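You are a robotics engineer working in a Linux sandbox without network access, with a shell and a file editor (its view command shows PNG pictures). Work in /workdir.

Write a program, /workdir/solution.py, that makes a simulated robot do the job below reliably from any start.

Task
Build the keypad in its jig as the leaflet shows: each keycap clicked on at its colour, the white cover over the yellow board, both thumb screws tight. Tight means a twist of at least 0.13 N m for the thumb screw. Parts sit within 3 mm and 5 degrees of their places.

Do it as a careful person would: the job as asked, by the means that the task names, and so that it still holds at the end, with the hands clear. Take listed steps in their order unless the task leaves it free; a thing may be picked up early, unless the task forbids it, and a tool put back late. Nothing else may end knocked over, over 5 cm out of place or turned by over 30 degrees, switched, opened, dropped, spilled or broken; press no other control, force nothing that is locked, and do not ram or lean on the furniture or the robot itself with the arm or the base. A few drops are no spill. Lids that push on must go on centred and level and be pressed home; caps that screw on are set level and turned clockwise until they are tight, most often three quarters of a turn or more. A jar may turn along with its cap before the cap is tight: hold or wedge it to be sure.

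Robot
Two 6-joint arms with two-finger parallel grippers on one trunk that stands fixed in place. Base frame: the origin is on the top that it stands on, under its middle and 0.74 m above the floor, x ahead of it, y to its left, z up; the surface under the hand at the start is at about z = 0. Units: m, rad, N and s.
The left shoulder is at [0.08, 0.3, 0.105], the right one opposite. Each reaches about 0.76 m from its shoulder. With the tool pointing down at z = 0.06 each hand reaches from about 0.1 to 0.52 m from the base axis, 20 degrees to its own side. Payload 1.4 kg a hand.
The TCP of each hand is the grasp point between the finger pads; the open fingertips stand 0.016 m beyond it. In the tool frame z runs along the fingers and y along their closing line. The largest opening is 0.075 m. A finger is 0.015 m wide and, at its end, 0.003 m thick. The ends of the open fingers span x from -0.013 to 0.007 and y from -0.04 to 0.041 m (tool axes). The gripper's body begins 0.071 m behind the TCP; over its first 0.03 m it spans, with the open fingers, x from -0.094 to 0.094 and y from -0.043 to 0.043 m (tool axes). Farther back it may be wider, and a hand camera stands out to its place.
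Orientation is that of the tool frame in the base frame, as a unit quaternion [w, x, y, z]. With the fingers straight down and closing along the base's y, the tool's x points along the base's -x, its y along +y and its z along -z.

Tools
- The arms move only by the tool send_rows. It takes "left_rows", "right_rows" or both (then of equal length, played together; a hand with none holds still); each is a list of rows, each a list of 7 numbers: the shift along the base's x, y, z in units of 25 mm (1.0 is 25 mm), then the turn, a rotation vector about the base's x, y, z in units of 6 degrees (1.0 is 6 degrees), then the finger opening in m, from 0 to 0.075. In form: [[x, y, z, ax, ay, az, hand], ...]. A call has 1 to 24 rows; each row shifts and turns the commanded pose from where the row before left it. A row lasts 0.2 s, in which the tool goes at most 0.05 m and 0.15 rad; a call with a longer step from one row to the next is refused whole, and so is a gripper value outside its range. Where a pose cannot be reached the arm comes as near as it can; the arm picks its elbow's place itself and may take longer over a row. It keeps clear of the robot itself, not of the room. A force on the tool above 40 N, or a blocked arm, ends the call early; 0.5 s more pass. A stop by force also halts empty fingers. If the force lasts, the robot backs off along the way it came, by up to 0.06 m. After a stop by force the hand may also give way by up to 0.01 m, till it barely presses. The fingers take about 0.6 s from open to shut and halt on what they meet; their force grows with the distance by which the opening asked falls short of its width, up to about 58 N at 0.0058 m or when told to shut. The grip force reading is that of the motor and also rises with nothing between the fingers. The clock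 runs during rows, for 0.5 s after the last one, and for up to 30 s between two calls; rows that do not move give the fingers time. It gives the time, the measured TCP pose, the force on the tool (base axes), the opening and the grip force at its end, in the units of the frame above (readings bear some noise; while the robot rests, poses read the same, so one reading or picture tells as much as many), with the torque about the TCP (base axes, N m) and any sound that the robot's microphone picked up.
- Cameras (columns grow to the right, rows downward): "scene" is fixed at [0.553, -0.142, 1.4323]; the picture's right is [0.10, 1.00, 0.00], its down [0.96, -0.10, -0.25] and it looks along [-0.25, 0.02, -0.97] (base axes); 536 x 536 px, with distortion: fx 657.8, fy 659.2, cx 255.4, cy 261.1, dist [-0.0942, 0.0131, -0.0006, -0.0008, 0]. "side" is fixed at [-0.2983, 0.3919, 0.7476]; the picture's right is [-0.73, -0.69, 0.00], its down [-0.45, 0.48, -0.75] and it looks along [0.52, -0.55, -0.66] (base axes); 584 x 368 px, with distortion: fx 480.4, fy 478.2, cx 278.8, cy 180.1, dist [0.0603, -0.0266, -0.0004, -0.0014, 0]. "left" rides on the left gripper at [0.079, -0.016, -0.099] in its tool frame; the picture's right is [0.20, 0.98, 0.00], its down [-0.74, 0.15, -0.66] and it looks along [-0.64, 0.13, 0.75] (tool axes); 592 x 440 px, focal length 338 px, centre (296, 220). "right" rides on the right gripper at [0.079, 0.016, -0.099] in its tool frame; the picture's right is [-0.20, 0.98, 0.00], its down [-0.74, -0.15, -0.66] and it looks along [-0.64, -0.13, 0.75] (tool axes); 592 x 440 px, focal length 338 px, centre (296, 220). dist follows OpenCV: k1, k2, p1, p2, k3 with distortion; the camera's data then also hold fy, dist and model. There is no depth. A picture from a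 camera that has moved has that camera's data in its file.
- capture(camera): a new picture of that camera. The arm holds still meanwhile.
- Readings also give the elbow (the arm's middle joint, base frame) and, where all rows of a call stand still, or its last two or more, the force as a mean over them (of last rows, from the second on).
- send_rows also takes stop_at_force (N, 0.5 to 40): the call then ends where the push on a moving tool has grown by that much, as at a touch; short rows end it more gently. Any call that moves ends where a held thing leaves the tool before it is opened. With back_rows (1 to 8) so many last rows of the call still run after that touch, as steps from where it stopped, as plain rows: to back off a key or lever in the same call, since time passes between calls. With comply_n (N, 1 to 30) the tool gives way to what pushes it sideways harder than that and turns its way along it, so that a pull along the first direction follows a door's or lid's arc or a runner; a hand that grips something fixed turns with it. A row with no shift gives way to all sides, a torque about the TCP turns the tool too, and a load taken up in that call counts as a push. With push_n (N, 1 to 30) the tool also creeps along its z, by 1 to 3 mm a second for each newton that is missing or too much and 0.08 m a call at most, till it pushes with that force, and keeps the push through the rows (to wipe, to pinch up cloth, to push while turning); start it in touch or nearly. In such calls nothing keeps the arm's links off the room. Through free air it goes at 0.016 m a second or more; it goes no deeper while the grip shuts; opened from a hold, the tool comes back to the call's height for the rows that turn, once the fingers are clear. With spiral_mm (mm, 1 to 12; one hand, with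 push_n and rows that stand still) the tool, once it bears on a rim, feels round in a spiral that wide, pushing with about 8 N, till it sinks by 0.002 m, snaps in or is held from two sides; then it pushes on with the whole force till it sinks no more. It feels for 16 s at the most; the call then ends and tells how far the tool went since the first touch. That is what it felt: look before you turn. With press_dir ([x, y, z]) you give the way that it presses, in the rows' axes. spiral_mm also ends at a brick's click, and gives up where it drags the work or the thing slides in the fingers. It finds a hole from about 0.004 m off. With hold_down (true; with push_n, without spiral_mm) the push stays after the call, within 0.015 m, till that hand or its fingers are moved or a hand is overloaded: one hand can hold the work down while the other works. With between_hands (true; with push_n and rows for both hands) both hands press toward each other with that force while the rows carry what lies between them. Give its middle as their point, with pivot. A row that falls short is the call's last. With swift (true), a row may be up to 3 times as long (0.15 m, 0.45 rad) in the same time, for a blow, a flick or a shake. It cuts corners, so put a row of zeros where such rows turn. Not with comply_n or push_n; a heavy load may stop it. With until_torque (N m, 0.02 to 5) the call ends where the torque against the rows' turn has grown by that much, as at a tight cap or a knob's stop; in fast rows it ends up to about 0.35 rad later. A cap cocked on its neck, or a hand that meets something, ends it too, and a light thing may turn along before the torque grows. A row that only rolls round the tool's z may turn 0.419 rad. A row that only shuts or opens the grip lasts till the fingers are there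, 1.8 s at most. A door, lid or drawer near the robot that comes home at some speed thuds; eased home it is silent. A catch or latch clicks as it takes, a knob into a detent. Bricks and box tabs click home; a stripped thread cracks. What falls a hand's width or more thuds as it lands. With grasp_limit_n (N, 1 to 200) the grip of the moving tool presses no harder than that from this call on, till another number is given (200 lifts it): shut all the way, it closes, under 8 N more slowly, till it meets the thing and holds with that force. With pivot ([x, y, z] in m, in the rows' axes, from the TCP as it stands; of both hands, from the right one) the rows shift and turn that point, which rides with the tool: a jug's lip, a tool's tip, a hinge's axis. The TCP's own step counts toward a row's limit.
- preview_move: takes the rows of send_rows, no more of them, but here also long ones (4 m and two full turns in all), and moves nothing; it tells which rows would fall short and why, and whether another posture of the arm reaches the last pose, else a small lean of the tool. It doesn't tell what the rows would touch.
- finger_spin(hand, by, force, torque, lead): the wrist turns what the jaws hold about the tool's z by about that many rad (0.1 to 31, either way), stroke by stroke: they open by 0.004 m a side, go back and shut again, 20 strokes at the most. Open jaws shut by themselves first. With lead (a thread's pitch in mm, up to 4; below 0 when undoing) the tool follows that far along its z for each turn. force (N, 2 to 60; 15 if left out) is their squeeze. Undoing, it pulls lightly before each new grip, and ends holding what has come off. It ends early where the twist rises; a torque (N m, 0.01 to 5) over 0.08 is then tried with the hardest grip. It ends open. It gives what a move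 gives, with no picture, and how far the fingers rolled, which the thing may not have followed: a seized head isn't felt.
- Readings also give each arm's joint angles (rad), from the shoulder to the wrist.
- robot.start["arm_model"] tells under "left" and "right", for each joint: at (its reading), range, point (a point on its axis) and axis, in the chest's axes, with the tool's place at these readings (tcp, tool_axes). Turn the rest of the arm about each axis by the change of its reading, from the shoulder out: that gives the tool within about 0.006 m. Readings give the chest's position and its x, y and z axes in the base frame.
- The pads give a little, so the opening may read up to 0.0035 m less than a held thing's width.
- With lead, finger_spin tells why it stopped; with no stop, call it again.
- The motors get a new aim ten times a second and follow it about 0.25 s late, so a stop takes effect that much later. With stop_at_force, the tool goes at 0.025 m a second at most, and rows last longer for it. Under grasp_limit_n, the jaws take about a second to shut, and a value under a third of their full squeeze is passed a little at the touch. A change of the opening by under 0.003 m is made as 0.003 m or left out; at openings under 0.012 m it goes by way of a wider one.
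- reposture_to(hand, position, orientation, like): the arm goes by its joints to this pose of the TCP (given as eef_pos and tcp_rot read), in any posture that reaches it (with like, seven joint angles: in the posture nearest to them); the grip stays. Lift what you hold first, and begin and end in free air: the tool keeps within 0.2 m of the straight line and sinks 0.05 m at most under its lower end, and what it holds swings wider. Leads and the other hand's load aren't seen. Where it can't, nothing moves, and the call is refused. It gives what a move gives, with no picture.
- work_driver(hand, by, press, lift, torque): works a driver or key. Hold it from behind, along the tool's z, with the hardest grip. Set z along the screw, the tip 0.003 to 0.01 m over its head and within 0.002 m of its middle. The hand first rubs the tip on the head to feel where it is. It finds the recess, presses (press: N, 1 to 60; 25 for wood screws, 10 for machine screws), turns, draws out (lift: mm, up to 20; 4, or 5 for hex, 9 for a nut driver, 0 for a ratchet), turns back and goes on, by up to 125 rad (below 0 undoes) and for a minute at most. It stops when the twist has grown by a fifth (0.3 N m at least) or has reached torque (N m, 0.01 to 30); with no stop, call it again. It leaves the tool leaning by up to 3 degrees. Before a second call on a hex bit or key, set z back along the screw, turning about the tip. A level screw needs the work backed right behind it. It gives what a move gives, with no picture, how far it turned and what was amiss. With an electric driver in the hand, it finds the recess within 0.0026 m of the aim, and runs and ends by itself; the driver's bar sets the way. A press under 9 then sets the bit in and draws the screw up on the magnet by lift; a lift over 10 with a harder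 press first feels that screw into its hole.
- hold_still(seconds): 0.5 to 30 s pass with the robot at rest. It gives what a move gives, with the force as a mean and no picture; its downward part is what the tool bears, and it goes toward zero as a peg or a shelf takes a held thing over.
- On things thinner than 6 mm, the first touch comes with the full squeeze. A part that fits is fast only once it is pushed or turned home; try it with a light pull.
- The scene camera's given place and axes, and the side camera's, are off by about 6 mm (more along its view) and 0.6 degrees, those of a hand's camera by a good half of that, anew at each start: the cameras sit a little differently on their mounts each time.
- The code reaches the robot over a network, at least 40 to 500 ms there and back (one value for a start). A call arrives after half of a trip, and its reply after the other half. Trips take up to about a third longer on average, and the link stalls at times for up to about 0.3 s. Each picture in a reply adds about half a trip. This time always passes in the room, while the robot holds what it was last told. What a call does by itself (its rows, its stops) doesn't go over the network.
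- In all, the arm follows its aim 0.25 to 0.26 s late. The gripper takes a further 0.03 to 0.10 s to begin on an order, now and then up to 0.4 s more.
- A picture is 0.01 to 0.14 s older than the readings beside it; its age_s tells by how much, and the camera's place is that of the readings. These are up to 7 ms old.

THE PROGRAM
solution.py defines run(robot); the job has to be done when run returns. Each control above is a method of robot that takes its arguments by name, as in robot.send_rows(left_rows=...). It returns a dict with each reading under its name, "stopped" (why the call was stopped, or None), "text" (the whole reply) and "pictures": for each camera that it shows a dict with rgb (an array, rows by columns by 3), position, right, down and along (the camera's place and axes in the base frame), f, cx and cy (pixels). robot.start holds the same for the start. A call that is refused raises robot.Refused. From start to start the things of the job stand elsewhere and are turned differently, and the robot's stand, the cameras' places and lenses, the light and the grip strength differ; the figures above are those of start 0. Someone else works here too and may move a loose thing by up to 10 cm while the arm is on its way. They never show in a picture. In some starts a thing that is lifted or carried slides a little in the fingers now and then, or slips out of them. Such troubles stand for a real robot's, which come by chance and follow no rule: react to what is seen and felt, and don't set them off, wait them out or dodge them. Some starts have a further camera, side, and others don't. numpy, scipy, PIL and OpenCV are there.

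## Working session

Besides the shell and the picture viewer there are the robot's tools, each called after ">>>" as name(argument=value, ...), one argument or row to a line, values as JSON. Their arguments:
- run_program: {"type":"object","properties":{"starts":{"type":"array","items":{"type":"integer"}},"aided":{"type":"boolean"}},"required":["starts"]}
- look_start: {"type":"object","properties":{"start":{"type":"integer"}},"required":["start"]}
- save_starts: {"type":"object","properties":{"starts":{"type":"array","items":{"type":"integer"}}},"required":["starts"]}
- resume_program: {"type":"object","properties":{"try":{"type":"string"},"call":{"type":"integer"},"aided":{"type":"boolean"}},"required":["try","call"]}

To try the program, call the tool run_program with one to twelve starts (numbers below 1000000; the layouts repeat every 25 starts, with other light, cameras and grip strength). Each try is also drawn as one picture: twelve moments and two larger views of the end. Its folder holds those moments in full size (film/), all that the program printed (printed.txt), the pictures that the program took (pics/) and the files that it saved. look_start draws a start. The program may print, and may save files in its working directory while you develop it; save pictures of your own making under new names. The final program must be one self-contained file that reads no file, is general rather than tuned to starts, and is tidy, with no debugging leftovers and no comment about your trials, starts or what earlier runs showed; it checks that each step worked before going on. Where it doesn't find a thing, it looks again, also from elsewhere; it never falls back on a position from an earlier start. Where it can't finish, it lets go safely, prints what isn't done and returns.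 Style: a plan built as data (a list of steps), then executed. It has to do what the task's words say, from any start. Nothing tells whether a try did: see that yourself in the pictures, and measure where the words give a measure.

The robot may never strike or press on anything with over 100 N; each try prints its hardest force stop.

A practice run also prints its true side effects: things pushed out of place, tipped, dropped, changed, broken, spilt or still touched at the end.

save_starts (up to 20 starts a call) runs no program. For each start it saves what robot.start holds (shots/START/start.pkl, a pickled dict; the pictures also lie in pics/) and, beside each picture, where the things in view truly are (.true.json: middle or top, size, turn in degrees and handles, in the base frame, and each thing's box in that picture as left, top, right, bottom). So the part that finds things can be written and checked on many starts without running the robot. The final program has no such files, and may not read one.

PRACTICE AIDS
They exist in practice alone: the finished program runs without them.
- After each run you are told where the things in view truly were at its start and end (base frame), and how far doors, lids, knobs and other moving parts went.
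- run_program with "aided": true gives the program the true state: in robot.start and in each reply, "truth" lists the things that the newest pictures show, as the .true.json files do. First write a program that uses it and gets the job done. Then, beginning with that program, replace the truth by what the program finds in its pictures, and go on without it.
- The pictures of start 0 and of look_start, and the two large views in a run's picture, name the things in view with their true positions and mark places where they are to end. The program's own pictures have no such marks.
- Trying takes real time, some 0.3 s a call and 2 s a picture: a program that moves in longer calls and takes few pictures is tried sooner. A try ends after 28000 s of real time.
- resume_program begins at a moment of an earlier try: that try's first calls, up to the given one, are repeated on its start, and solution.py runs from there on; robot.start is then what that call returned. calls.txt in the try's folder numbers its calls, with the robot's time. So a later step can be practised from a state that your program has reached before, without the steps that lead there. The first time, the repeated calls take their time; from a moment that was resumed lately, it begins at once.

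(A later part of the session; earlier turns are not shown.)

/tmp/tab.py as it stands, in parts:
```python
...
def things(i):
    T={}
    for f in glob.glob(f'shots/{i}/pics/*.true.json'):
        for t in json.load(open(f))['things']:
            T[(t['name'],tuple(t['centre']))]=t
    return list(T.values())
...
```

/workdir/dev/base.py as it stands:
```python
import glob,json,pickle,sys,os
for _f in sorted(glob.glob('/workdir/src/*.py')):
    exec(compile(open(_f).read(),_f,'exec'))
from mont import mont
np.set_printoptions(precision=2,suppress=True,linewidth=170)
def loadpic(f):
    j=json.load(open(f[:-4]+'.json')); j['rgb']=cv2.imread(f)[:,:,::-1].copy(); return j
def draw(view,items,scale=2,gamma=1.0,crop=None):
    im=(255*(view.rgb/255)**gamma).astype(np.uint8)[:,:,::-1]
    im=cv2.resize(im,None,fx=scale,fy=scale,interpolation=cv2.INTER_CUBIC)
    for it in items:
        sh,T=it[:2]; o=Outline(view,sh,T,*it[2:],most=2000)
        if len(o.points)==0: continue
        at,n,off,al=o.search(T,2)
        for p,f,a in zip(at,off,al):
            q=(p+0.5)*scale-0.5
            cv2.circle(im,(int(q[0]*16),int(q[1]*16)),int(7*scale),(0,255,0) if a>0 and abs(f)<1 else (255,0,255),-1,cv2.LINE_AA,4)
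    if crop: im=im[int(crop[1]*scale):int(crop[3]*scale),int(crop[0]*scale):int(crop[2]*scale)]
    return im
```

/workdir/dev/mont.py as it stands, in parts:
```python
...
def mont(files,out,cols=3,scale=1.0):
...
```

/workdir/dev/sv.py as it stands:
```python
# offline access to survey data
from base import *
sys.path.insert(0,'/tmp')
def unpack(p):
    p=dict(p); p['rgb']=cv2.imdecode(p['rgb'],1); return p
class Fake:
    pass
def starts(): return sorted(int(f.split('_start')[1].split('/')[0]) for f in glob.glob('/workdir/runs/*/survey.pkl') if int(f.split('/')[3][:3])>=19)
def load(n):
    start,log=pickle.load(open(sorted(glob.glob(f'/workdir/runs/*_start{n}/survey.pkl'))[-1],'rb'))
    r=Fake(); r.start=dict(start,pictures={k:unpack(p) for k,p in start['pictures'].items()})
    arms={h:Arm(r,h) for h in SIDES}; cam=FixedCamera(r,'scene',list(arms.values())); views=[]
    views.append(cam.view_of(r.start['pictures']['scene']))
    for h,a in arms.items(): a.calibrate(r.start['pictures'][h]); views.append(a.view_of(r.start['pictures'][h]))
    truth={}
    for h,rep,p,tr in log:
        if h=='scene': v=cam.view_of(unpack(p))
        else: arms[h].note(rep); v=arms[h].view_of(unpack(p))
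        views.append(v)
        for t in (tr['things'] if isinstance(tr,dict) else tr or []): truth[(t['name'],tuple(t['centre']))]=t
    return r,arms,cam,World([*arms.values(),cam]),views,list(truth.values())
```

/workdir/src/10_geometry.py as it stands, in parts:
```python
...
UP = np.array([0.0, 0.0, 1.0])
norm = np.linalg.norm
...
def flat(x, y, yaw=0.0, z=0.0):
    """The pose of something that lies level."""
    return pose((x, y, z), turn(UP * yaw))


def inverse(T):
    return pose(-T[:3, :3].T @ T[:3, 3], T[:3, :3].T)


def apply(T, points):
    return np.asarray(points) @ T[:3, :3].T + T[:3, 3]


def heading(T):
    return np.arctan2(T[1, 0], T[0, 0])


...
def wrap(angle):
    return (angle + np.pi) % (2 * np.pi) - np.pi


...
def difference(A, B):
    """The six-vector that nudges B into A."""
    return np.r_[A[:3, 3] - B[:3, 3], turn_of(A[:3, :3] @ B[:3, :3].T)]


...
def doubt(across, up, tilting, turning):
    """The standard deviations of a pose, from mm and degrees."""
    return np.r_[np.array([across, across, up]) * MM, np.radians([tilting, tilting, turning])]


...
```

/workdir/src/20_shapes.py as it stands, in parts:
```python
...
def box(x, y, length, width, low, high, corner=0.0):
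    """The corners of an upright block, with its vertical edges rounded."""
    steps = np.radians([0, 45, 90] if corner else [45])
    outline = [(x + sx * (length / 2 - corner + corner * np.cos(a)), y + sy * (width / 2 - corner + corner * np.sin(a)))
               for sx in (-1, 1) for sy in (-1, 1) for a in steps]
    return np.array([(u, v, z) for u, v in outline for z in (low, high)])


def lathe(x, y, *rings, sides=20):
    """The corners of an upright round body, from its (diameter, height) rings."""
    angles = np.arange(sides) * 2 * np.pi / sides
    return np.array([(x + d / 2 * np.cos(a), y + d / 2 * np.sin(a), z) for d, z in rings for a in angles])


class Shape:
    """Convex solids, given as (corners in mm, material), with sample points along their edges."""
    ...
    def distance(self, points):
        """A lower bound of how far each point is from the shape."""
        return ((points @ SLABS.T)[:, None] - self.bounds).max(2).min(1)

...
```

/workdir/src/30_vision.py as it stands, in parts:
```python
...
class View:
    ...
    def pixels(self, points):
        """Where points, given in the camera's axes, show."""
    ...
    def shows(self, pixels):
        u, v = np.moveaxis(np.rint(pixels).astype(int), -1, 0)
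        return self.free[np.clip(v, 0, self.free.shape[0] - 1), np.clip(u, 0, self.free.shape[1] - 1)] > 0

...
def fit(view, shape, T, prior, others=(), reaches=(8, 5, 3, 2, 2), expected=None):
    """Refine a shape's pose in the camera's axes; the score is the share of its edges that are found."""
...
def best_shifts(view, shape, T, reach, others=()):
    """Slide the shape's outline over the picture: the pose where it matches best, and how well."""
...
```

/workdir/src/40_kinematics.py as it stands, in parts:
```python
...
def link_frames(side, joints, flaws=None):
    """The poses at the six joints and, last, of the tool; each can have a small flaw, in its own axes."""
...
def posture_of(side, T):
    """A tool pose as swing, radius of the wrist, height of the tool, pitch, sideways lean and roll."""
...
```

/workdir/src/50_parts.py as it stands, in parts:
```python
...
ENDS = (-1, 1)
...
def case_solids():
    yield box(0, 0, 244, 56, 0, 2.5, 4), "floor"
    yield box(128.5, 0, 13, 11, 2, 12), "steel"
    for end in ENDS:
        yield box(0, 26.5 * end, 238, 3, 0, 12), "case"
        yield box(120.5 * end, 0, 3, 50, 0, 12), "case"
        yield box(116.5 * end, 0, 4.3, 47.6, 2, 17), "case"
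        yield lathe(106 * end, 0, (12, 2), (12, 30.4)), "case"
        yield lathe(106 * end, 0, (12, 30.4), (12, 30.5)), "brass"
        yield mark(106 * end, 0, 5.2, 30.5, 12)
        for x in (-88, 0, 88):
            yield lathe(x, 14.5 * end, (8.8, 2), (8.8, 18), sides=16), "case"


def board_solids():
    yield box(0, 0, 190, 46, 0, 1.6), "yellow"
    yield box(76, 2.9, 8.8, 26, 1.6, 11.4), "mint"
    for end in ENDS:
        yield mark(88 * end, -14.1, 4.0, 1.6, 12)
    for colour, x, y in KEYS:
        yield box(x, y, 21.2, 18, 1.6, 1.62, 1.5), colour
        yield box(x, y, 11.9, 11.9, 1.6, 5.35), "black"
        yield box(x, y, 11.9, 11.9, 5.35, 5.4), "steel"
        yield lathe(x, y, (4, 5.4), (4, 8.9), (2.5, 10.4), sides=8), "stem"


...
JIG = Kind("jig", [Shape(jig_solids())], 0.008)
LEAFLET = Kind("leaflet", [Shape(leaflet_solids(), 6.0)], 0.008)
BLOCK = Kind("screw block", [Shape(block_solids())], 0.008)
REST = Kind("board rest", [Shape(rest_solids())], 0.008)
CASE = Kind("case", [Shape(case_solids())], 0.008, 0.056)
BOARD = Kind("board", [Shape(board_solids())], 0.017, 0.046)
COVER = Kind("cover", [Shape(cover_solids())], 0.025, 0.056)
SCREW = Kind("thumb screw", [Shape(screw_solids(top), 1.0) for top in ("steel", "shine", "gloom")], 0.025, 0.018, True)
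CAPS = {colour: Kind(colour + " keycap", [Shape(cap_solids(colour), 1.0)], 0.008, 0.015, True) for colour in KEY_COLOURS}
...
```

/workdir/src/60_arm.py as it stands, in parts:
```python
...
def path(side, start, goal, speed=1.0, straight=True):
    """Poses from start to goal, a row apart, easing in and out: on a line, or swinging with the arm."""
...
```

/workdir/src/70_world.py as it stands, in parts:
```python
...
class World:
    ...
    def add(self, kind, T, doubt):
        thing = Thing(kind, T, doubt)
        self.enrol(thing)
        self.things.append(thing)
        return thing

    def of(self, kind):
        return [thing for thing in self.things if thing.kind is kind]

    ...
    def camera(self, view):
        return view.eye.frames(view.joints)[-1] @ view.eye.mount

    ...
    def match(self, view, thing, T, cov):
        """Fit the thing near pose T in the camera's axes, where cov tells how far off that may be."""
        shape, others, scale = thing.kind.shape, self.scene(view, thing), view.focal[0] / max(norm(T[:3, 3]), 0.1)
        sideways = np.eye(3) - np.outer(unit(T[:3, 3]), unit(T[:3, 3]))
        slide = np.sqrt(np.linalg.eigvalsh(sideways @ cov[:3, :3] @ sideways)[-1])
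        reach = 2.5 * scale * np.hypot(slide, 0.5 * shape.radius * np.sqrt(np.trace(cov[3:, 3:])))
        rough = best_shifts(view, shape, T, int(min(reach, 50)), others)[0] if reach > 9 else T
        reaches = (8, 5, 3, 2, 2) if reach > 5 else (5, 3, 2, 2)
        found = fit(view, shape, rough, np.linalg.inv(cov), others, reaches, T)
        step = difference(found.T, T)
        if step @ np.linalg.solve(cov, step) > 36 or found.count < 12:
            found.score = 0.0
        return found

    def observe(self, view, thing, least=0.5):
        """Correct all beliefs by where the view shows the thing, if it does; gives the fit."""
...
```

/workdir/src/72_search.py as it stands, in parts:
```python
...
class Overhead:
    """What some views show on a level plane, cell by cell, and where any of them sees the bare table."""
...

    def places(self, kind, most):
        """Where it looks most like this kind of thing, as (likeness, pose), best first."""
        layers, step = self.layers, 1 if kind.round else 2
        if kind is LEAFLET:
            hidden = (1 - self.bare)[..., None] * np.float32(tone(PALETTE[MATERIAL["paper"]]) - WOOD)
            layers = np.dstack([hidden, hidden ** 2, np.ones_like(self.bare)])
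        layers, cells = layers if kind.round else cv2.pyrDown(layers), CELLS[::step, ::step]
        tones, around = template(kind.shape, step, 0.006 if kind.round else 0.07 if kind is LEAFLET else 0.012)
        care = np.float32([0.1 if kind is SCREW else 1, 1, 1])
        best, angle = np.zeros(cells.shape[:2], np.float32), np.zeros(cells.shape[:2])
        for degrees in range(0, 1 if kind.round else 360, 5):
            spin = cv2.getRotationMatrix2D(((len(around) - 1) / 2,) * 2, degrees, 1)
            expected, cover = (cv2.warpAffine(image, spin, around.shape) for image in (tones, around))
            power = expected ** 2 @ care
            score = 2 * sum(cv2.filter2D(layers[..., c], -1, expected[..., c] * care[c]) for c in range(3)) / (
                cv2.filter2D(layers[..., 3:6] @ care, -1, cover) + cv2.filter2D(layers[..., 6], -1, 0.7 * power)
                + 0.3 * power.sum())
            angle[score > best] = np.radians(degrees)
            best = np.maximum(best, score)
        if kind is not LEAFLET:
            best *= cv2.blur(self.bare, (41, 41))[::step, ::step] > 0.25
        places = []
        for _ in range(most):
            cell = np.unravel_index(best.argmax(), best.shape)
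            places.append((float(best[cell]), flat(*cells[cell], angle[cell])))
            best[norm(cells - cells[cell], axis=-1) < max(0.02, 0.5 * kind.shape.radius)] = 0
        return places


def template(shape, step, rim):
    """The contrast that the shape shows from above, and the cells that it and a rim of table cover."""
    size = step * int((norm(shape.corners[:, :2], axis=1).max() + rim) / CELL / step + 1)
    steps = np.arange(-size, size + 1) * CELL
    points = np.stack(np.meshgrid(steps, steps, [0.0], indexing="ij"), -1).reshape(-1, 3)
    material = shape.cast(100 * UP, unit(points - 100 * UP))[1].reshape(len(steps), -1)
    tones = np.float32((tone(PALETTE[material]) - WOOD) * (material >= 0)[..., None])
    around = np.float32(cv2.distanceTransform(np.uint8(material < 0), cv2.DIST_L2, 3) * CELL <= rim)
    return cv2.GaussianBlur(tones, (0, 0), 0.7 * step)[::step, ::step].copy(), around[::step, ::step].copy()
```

View /tmp/v.png

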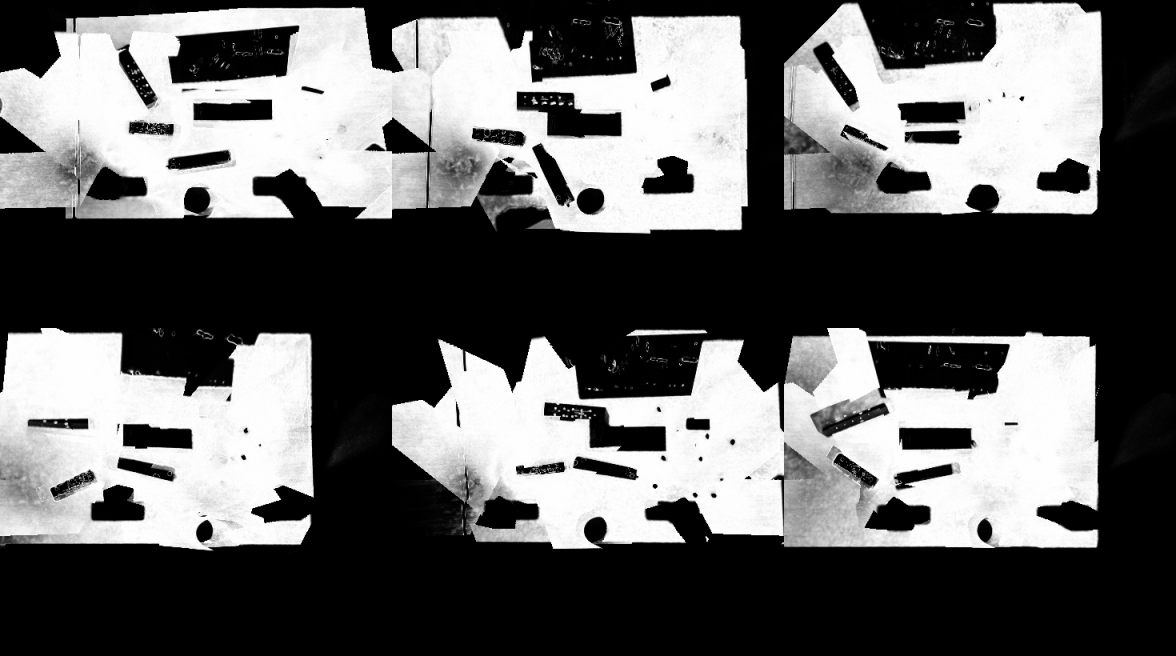

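```bash
cd /workdir; python3 - <<'EOF'
p='/workdir/src/72_search.py'; s=open(p).read()
a=s.index('            score = 2 * sum('); b=s.index('            angle[score')
s=s[:a]+'''            score = 2 * sum(slide(layers[..., c], expected[..., c] * care[c]) for c in range(3)) / (
                slide(layers[..., 3:6] @ care, cover) + slide(layers[..., 6], 0.7 * power) + 0.3 * power.sum())
'''+s[b:]
s=s.replace('''        if kind is not LEAFLET:
            best *= cv2.blur(self.bare, (41, 41))[::step, ::step] > 0.25
''','''        if kind is not LEAFLET:
            best *= cv2.blur(self.bare, (41, 41))[::step, ::step] > 0.2
        best *= norm(cells - near[:2], axis=-1) < within
''').replace("def places(self, kind, most):","def places(self, kind, most, near=(0, 0), within=0.8):")
s=s.replace('''def template(''','''def slide(image, kernel):
    return cv2.filter2D(image, -1, kernel, borderType=cv2.BORDER_CONSTANT)


def template(''')
s=s.rstrip('\n')+'''


def best_views(world, views, thing):
    """The views that show some of the thing, those that show it whole and large first."""
    def merit(view):
        points = apply(inverse(world.camera(view)) @ thing.T, thing.kind.shape.points[::5])
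        share = (view.shows(view.pixels(points)) & (points[:, 2] > 0)).mean()
        return share ** 2 * np.sqrt(view.focal[0] / norm(points.mean(0))) * (share > 0.1)

    merits = {view: merit(view) for view in views}
    return sorted((view for view in views if merits[view] > 0), key=merits.get, reverse=True)


def evidence(world, views, thing):
    """How well the best views bear out that the thing is where it is believed to be."""
    fits = [world.observe(view, thing, least=np.inf) for view in best_views(world, views, thing)[:3]]
    scores = sorted((found.score for found in fits if found.count or len(fits) < 2), reverse=True)[:2]
    return float(np.mean(scores)) if scores else 0.0


def gland_evidence(world, views, T):
    """How much of a cable gland the views show on a case at T."""
    hold = np.diag(doubt(1, 1, 0.1, 0.1) ** -2)
    fits = [[fit(view, shape, inverse(world.camera(view)) @ T, hold, [(CASE.shape, inverse(world.camera(view)) @ T)], (3, 2, 2))
             for shape in GLANDS] for view in views]
    return sum(max(found.score ** 2 * found.count for found in group) for group in fits)


def standing(world, kind, T):
    """The poses that a thing found at about T may have."""
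    if kind is SCREW:
        holes = [block.T @ flat(0.022 * end, 0, 0, 0.004) for block in world.of(BLOCK) for end in ENDS]
        return [hole for hole in holes if norm(hole[:2, 3] - T[:2, 3]) < 0.016] or [T]
    turns = (0, np.pi) if kind in (JIG, BOARD, COVER) else (0,)
    return [T @ flat(0, 0, yaw, z) for yaw in turns for z in ((0.013, 0) if kind is BOARD else (0,))]


def search(world, views, wanted):
    """Add to the world those of the wanted kinds, one for each mention, that the views show."""
    wanted, candidates = list(wanted), []
    for level in {kind.level for kind in wanted}:
        overhead = Overhead(world, views, level)
        for kind in {kind for kind in wanted if kind.level == level}:
            near = (world.of(JIG)[0].T[:2, 3], 0.45) if kind is LEAFLET else ()
            candidates += [(score, kind, T) for score, T in overhead.places(kind, 8 if kind.round else 4, *near)]
    if SCREW in wanted:
        candidates += [(0.5, SCREW, block.T @ flat(0.022 * end, 0)) for block in world.of(BLOCK) for end in ENDS]
    for score, kind, T in sorted(candidates, key=lambda candidate: -candidate[0] - (not candidate[1].round)):
        taken = [thing for thing in world.things if not (thing.holder or (kind, thing.kind) in ((SCREW, BLOCK), (BOARD, REST)))]
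        if kind not in wanted or score < 0.25 or any(
                thing.kind.shape.distance(apply(inverse(thing.T), T[None, :3, 3]) * (1, 1, 0) + 0.002 * UP) < 0.004
                + 0.008 * thing.kind.round for thing in taken):
            continue
        rough = doubt(4, 0.2, 0.05, 0.01) if kind.round else doubt(20 if kind in (JIG, LEAFLET) else 7, 0.2, 0.05, 4)
        thing, tried = world.add(kind, T, rough), []
        for thing.T in standing(world, kind, T):
            tried.append((evidence(world, views, thing), thing.T))
        proof, thing.T = max(tried, key=lambda trial: trial[0])
        LOG.append((kind.name, round(score, 2), (T[:2, 3] * 1000).round(), [round(t[0], 2) for t in tried]))
        if proof < 0.5:
            world.forget(thing)
            continue
        wanted.remove(kind)
        shown = best_views(world, views, thing)
        for view in shown:
            world.observe(view, thing)
        if kind is CASE:
            LOG.append([gland_evidence(world, shown[:6], T) for T in (thing.T, thing.T @ flat(0, 0, np.pi))])
            thing.T = max(thing.T, thing.T @ flat(0, 0, np.pi), key=lambda T: gland_evidence(world, shown[:6], T))
    return wanted
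LOG=[]

'''
open(p,'w').write(s)
p='/workdir/src/70_world.py'; s=open(p).read()
s=s.replace('''    def of(self''','''    def forget(self, thing):
        self.things.remove(thing)
        del self.slots[thing]
        kept = np.concatenate(list(self.slots.values()))
        self.cov = self.cov[np.ix_(kept, kept)]
        self.slots = {member: np.searchsorted(kept, slots) for member, slots in self.slots.items()}

    def of(self''')
a=s.index('        rough = best_shifts'); b=s.index('        step = difference(found.T, T)\n        if step')
s=s[:a]+'''        reaches, fits = (8, 5, 3, 2, 2) if reach > 5 else (5, 3, 2, 2), []
        for look in thing.kind.looks:
            rough = best_shifts(view, look, T, int(min(reach, 50)), others)[0] if reach > 9 else T
            fits.append(fit(view, look, rough, np.linalg.inv(cov), others, reaches, T))
        found = max(fits, key=lambda found: found.score)
'''+s[b:]
open(p,'w').write(s)
p='/workdir/src/50_parts.py'; s=open(p).read()
s=s.replace('''    yield box(128.5, 0, 13, 11, 2, 12), "steel"\n''','')
s=s.replace('''def board_solids''','''def gland_solids(material):
    yield lathe(7, 0, (11, 122), (11, 135), sides=12)[:, ::-1], material


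def board_solids''')
s=s.replace('''BOARD = Kind''','''GLANDS = [Shape(gland_solids(material), 0.7) for material in ("steel", "gloom")]
BOARD = Kind''')
open(p,'w').write(s)
EOF
cat > /tmp/t25.py <<'EOF'
import sys,time; sys.path.insert(0,'/workdir/dev')
from sv import *
f=lambda T:f'({T[0,3]*1e3:.0f},{T[1,3]*1e3:.0f},{T[2,3]*1e3:.0f},{np.degrees(heading(T)):.0f})'
verbose='v' in sys.argv
os.makedirs('/workdir/dev/worlds',exist_ok=True)
for n in [int(a) for a in sys.argv[1:] if a.isdigit()] or starts():
    r,arms,cam,w,views,truth=load(n); views=[v for v in views if v.joints is None or posture_of(v.eye.side,link_frames(v.eye.side,v.joints)[-1])[1]<0.25]
    t0=time.time(); LOG.clear(); miss=[]
    for wanted in ([JIG],[LEAFLET],[CASE,BOARD,COVER,BLOCK],[SCREW]*2+[*CAPS.values()]*2): miss+=search(w,views,wanted)
    out=[]
    for t in w.things:
        key={'case':'keypad case','board':'keypad board','cover':'cover'}.get(t.kind.name,t.kind.name)
        c=[q for q in truth if q['name'].endswith(key)]
        if not c: out.append(t.kind.name+f(t.T)); continue
        P=apply(t.T,(0.0065*(t.kind is CASE),0,0)); q=min(c,key=lambda q:norm(P[:2]-q['centre'][:2])); e=norm(P[:2]-q['centre'][:2])*1e3; dy=0 if t.kind.round else np.degrees(wrap(heading(t.T)-np.radians(q['yaw'])))
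        if t.kind in (LEAFLET,BLOCK): dy=(dy+90)%180-90
        if e>5 or abs(dy)>2 or t.kind is LEAFLET: out.append(f'{t.kind.name}{f(t.T)} ERR {e:.0f}mm {dy:.0f}deg')
    print(n,f'{time.time()-t0:.0f}s','MISSING',[k.name for k in miss],out,'gland',[np.round(l) for l in LOG if isinstance(l,list)])
    if verbose: print('   ',*[f'{l[0][:6]} {l[1]} {l[3]};' for l in LOG if isinstance(l,tuple)])
    pickle.dump(([(t.kind.name,t.T) for t in w.things],{h:a.error for h,a in arms.items()},Overhead(w,views,0.008).bare),open(f'/workdir/dev/worlds/{n}.pkl','wb'))
EOF
python3 /tmp/t25.py v
```

```text
25 13s MISSING [] ['jig(337,-130,0,-90)', 'leaflet(528,-108,-0,95) ERR 7mm 0deg', 'case(155,-8,-0,-82) ERR 13mm 180deg'] gland [array([24., 28.])]
    jig 0.74 [0.94, 0.67]; leafle 0.89 [0.59]; screw  0.85 [0.94]; case 0.83 [0.83]; board 0.72 [0.71, 0.59, 0.4, 0.35]; cover 0.68 [0.9, 0.69]; green  0.9 [1.0]; red ke 0.9 [1.0]; blue k 0.88 [1.0]; black  0.87 [1.0]; black  0.86 [1.0]; orange 0.85 [1.0]; red ke 0.84 [1.0]; orange 0.84 [1.0]; blue k 0.83 [1.0]; green  0.83 [1.0]; thumb  0.77 [0.17]; thumb  0.72 [0.13]; thumb  0.5 [0.81]; thumb  0.5 [0.89];
26 12s MISSING ['cover', 'black keycap'] ['jig(285,21,0,-90)', 'leaflet(548,189,-0,-1)', 'thumb screw(638,278,-0,0) ERR 582mm 0deg'] gland [array([ 1., 45.])]
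    jig 0.76 [0.84, 0.62]; leafle 0.79 [0.47]; leafle 0.72 [0.51]; case 0.87 [0.86]; screw  0.87 [0.95]; board 0.71 [0.71, 0.69, 0.42, 0.32]; cover 0.56 [0.09, 0.07]; cover 0.51 [0.04, 0.05]; cover 0.5 [0.09, 0.09]; orange 0.88 [0.93]; blue k 0.86 [1.0]; red ke 0.86 [1.0]; green  0.85 [1.0]; thumb  0.85 [0.87]; blue k 0.84 [1.0]; orange 0.83 [1.0]; green  0.82 [1.0]; black  0.82 [1.0]; red ke 0.81 [1.0]; thumb  0.72 [0.79];
28 12s MISSING [] ['jig(345,174,-0,-90)', 'leaflet(597,169,-0,92)', 'screw block(396,-98,-0,-90) ERR 11mm 0deg', 'case(244,183,-0,-91) ERR 11mm 1deg', 'board(251,458,0,-118) ERR 17mm 1deg', 'cover(469,553,-0,32) ERR 9mm -0deg', 'thumb screw(521,-121,-0,0) ERR 12mm 0deg', 'thumb screw(470,-73,-0,0) ERR 12mm 0deg', 'red keycap(292,-227,-0,0) ERR 12mm 0deg', 'green keycap(178,79,-0,-0) ERR 10mm 0deg', 'black keycap(241,-110,-0,-0) ERR 10mm 0deg', 'orange keycap(218,-192,-0,0) ERR 10mm 0deg', 'red keycap(367,-13,0,-0) ERR 11mm 0deg', 'black keycap(349,-261,-0,-0) ERR 12mm 0deg', 'green keycap(294,-115,0,0) ERR 11mm 0deg', 'blue keycap(389,-181,0,-0) ERR 12mm 0deg', 'blue keycap(186,-68,-0,0) ERR 10mm 0deg', 'orange keycap(403,27,-0,0) ERR 11mm 0deg'] gland [array([ 2., 42.])]
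    jig 0.69 [0.89, 0.65]; leafle 0.86 [0.53]; screw  0.88 [0.99]; case 0.85 [0.84]; board 0.66 [0.68, 0.68, 0.36, 0.31]; cover 0.64 [0.92, 0.67]; thumb  0.86 [0.77]; thumb  0.85 [0.88]; red ke 0.84 [1.0]; green  0.84 [1.0]; black  0.83 [1.0]; orange 0.81 [1.0]; red ke 0.8 [1.0]; black  0.8 [1.0]; green  0.8 [1.0]; blue k 0.8 [1.0]; blue k 0.79 [1.0]; orange 0.76 [1.0];
29 12s MISSING ['leaflet', 'board'] ['jig(328,176,-0,-90)', 'screw block(430,-55,-0,88) ERR 5mm 0deg', 'case(207,219,0,-101) ERR 10mm -0deg', 'cover(360,516,0,-88) ERR 11mm 1deg', 'thumb screw(370,-129,0,0) ERR 6mm 0deg', 'blue keycap(134,-143,-0,0) ERR 8mm 0deg', 'black keycap(253,-130,-0,0) ERR 6mm 0deg', 'blue keycap(260,-174,-0,0) ERR 6mm 0deg', 'red keycap(160,-95,0,0) ERR 8mm 0deg', 'black keycap(304,-235,-0,-0) ERR 6mm 0deg', 'red keycap(262,-41,-0,0) ERR 7mm 0deg', 'orange keycap(247,-96,-0,-0) ERR 6mm 0deg', 'green keycap(381,-75,-0,-0) ERR 6mm 0deg', 'green keycap(58,44,0,-0) ERR 9mm 0deg', 'thumb screw(517,289,-0,-0) ERR 378mm 0deg'] gland [array([65.,  1.])]
    jig 0.7 [0.91, 0.61]; leafle 0.84 [0.25]; leafle 0.72 [0.0]; leafle 0.71 [0.49]; leafle 0.68 [0.16]; screw  0.86 [0.97]; case 0.86 [0.87]; board 0.64 [0.08, 0.08, 0.08, 0.08]; board 0.64 [0.1, 0.09, 0.07, 0.07]; board 0.64 [0.08, 0.08, 0.08, 0.08]; board 0.64 [0.08, 0.08, 0.08, 0.08]; cover 0.61 [0.98, 0.77]; thumb  0.88 [0.8]; blue k 0.88 [1.0]; black  0.87 [1.0]; blue k 0.86 [1.0]; red ke 0.84 [1.0]; black  0.83 [1.0]; red ke 0.81 [1.0]; orange 0.8 [1.0]; green  0.8 [1.0]; orange 0.8 [1.0]; green  0.79 [1.0]; thumb  0.71 [0.5];
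31 12s MISSING [] ['jig(333,-130,0,-90)', 'leaflet(580,-161,0,92)'] gland [array([ 1., 29.])]
    jig 0.8 [0.91, 0.69]; leafle 0.81 [0.83]; screw  0.88 [0.95]; case 0.84 [0.81]; board 0.73 [0.7, 0.59, 0.4, 0.31]; cover 0.67 [0.9, 0.72]; blue k 0.94 [1.0]; green  0.92 [1.0]; thumb  0.91 [0.88]; red ke 0.87 [1.0]; green  0.86 [1.0]; blue k 0.84 [1.0]; orange 0.84 [1.0]; black  0.84 [1.0]; red ke 0.83 [1.0]; orange 0.82 [1.0]; black  0.82 [1.0]; thumb  0.74 [0.13]; thumb  0.69 [0.19]; thumb  0.69 [0.25]; thumb  0.68 [0.14]; thumb  0.68 [0.26]; thumb  0.68 [0.14]; thumb  0.68 [0.19]; thumb  0.5 [0.96];
33 12s MISSING ['board'] ['jig(325,171,0,-90)', 'leaflet(588,171,-0,89) ERR 7mm 0deg', 'screw block(377,-101,-0,-90) ERR 8mm 0deg', 'case(196,210,0,100) ERR 11mm 0deg', 'cover(396,475,0,-67) ERR 10mm 0deg', 'thumb screw(444,1,0,-0) ERR 8mm 0deg', 'thumb screw(442,80,0,0) ERR 8mm 0deg', 'blue keycap(263,-290,-0,0) ERR 10mm 0deg', 'red keycap(142,-97,-0,-0) ERR 12mm 0deg', 'blue keycap(281,-159,-0,0) ERR 9mm 0deg', 'green keycap(184,-144,-0,0) ERR 11mm 0deg', 'black keycap(262,-99,-0,-0) ERR 9mm 0deg', 'orange keycap(252,-214,-0,-0) ERR 9mm 0deg', 'orange keycap(324,-100,-0,0) ERR 9mm 0deg', 'red keycap(261,42,-0,-0) ERR 9mm 0deg', 'black keycap(302,-0,-0,-0) ERR 9mm 0deg', 'green keycap(162,-13,0,0) ERR 11mm 0deg'] gland [array([33., 47.])]
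    jig 0.7 [0.92, 0.73]; leafle 0.84 [0.61]; screw  0.88 [0.99]; case 0.87 [0.82]; cover 0.73 [0.91, 0.66]; board 0.62 [0.07, 0.08, 0.08, 0.03]; board 0.62 [0.09, 0.05, 0.1, 0.1]; board 0.62 [0.07, 0.07, 0.07, 0.02]; board 0.62 [0.04, 0.04, 0.1, 0.1]; thumb  0.87 [0.82]; thumb  0.87 [0.96]; blue k 0.86 [1.0]; red ke 0.85 [1.0]; blue k 0.84 [1.0]; green  0.84 [1.0]; black  0.84 [1.0]; orange 0.81 [1.0]; orange 0.81 [1.0]; red ke 0.8 [0.99]; black  0.8 [1.0]; green  0.78 [1.0];
```

```bash
cd /workdir; cat > /tmp/t26.py <<'EOF'
import sys,time; sys.path.insert(0,'/workdir/dev')
from sv import *
ims=[];im2=[]
for n in (25,33,29):
    r,arms,cam,w,views,truth=load(n); views=[v for v in views if v.joints is None or posture_of(v.eye.side,link_frames(v.eye.side,v.joints)[-1])[1]<0.25]
    for wanted in ([JIG],[CASE]): search(w,views,wanted)
    c=w.of(CASE)[0]
    q=[q for q in truth if 'keypad case' in q['name']][0]
    if abs(wrap(heading(c.T)-np.radians(q['yaw'])))>1: c.T=c.T@flat(0,0,np.pi)
    k=0
    for v in best_views(w,views,c):
        T=inverse(w.camera(v))@c.T
        ends=[apply(T,(0.126*e,0,0.007)) for e in (1,-1)]
        if all(v.shows(v.pixels(p)) for p in ends) and k<2 and v.joints is not None:
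            k+=1
            for p in ends:
                s=int(v.focal[0]*0.028/norm(p)); im=cv2.resize(cv2.getRectSubPix(v.rgb,(2*s,2*s),tuple(map(float,v.pixels(p)))),(200,200),interpolation=cv2.INTER_CUBIC)[:,:,::-1].copy(); ims.append((255*(im/255)**0.7).astype(np.uint8))
    L=[q for q in truth if q['name']=='leaflet'][0]; off=c.T[:2,3]+0.0065*c.T[:2,0]-q['centre'][:2]
    TL=flat(*(L['centre'][:2]+off),np.radians(L['yaw'])); print(n,TL[:2,3],L['yaw'],[(round(s,2),T[:2,3].round(3),round(np.degrees(heading(T)))) for s,T in Overhead(w,views,0.0).places(LEAFLET,2,w.of(JIG)[0].T[:2,3],0.45)])
    t=w.add(LEAFLET,TL,doubt(5,1,.1,1))
    v=[v for v in best_views(w,views,t) if v.joints is not None][0]; im2.append(draw(v,[(LEAFLET.shape,inverse(w.camera(v))@TL)],1))
mont(ims,'/tmp/a.png',8); mont(im2,'/tmp/b.png',3,0.9); a,b=cv2.imread('/tmp/a.png'),cv2.imread('/tmp/b.png'); cv2.imwrite('/tmp/v.png',np.vstack([a[:,:b.shape[1]],b[:,:a.shape[1]]]))
EOF
python3 /tmp/t26.py
```

```text
25 [ 0.52 -0.11] -85.0 [(0.91, array([ 0.55, -0.12]), -85), (0.73, array([0.52, 0.05]), -80)]
33 [0.58 0.17] -91.0 [(0.85, array([0.6 , 0.17]), 90), (0.73, array([0.68, 0.01]), 160)]
29 [0.59 0.08] -97.0 [(0.88, array([0.63, 0.08]), 90), (0.72, array([ 0.7 , -0.07]), 165)]
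```

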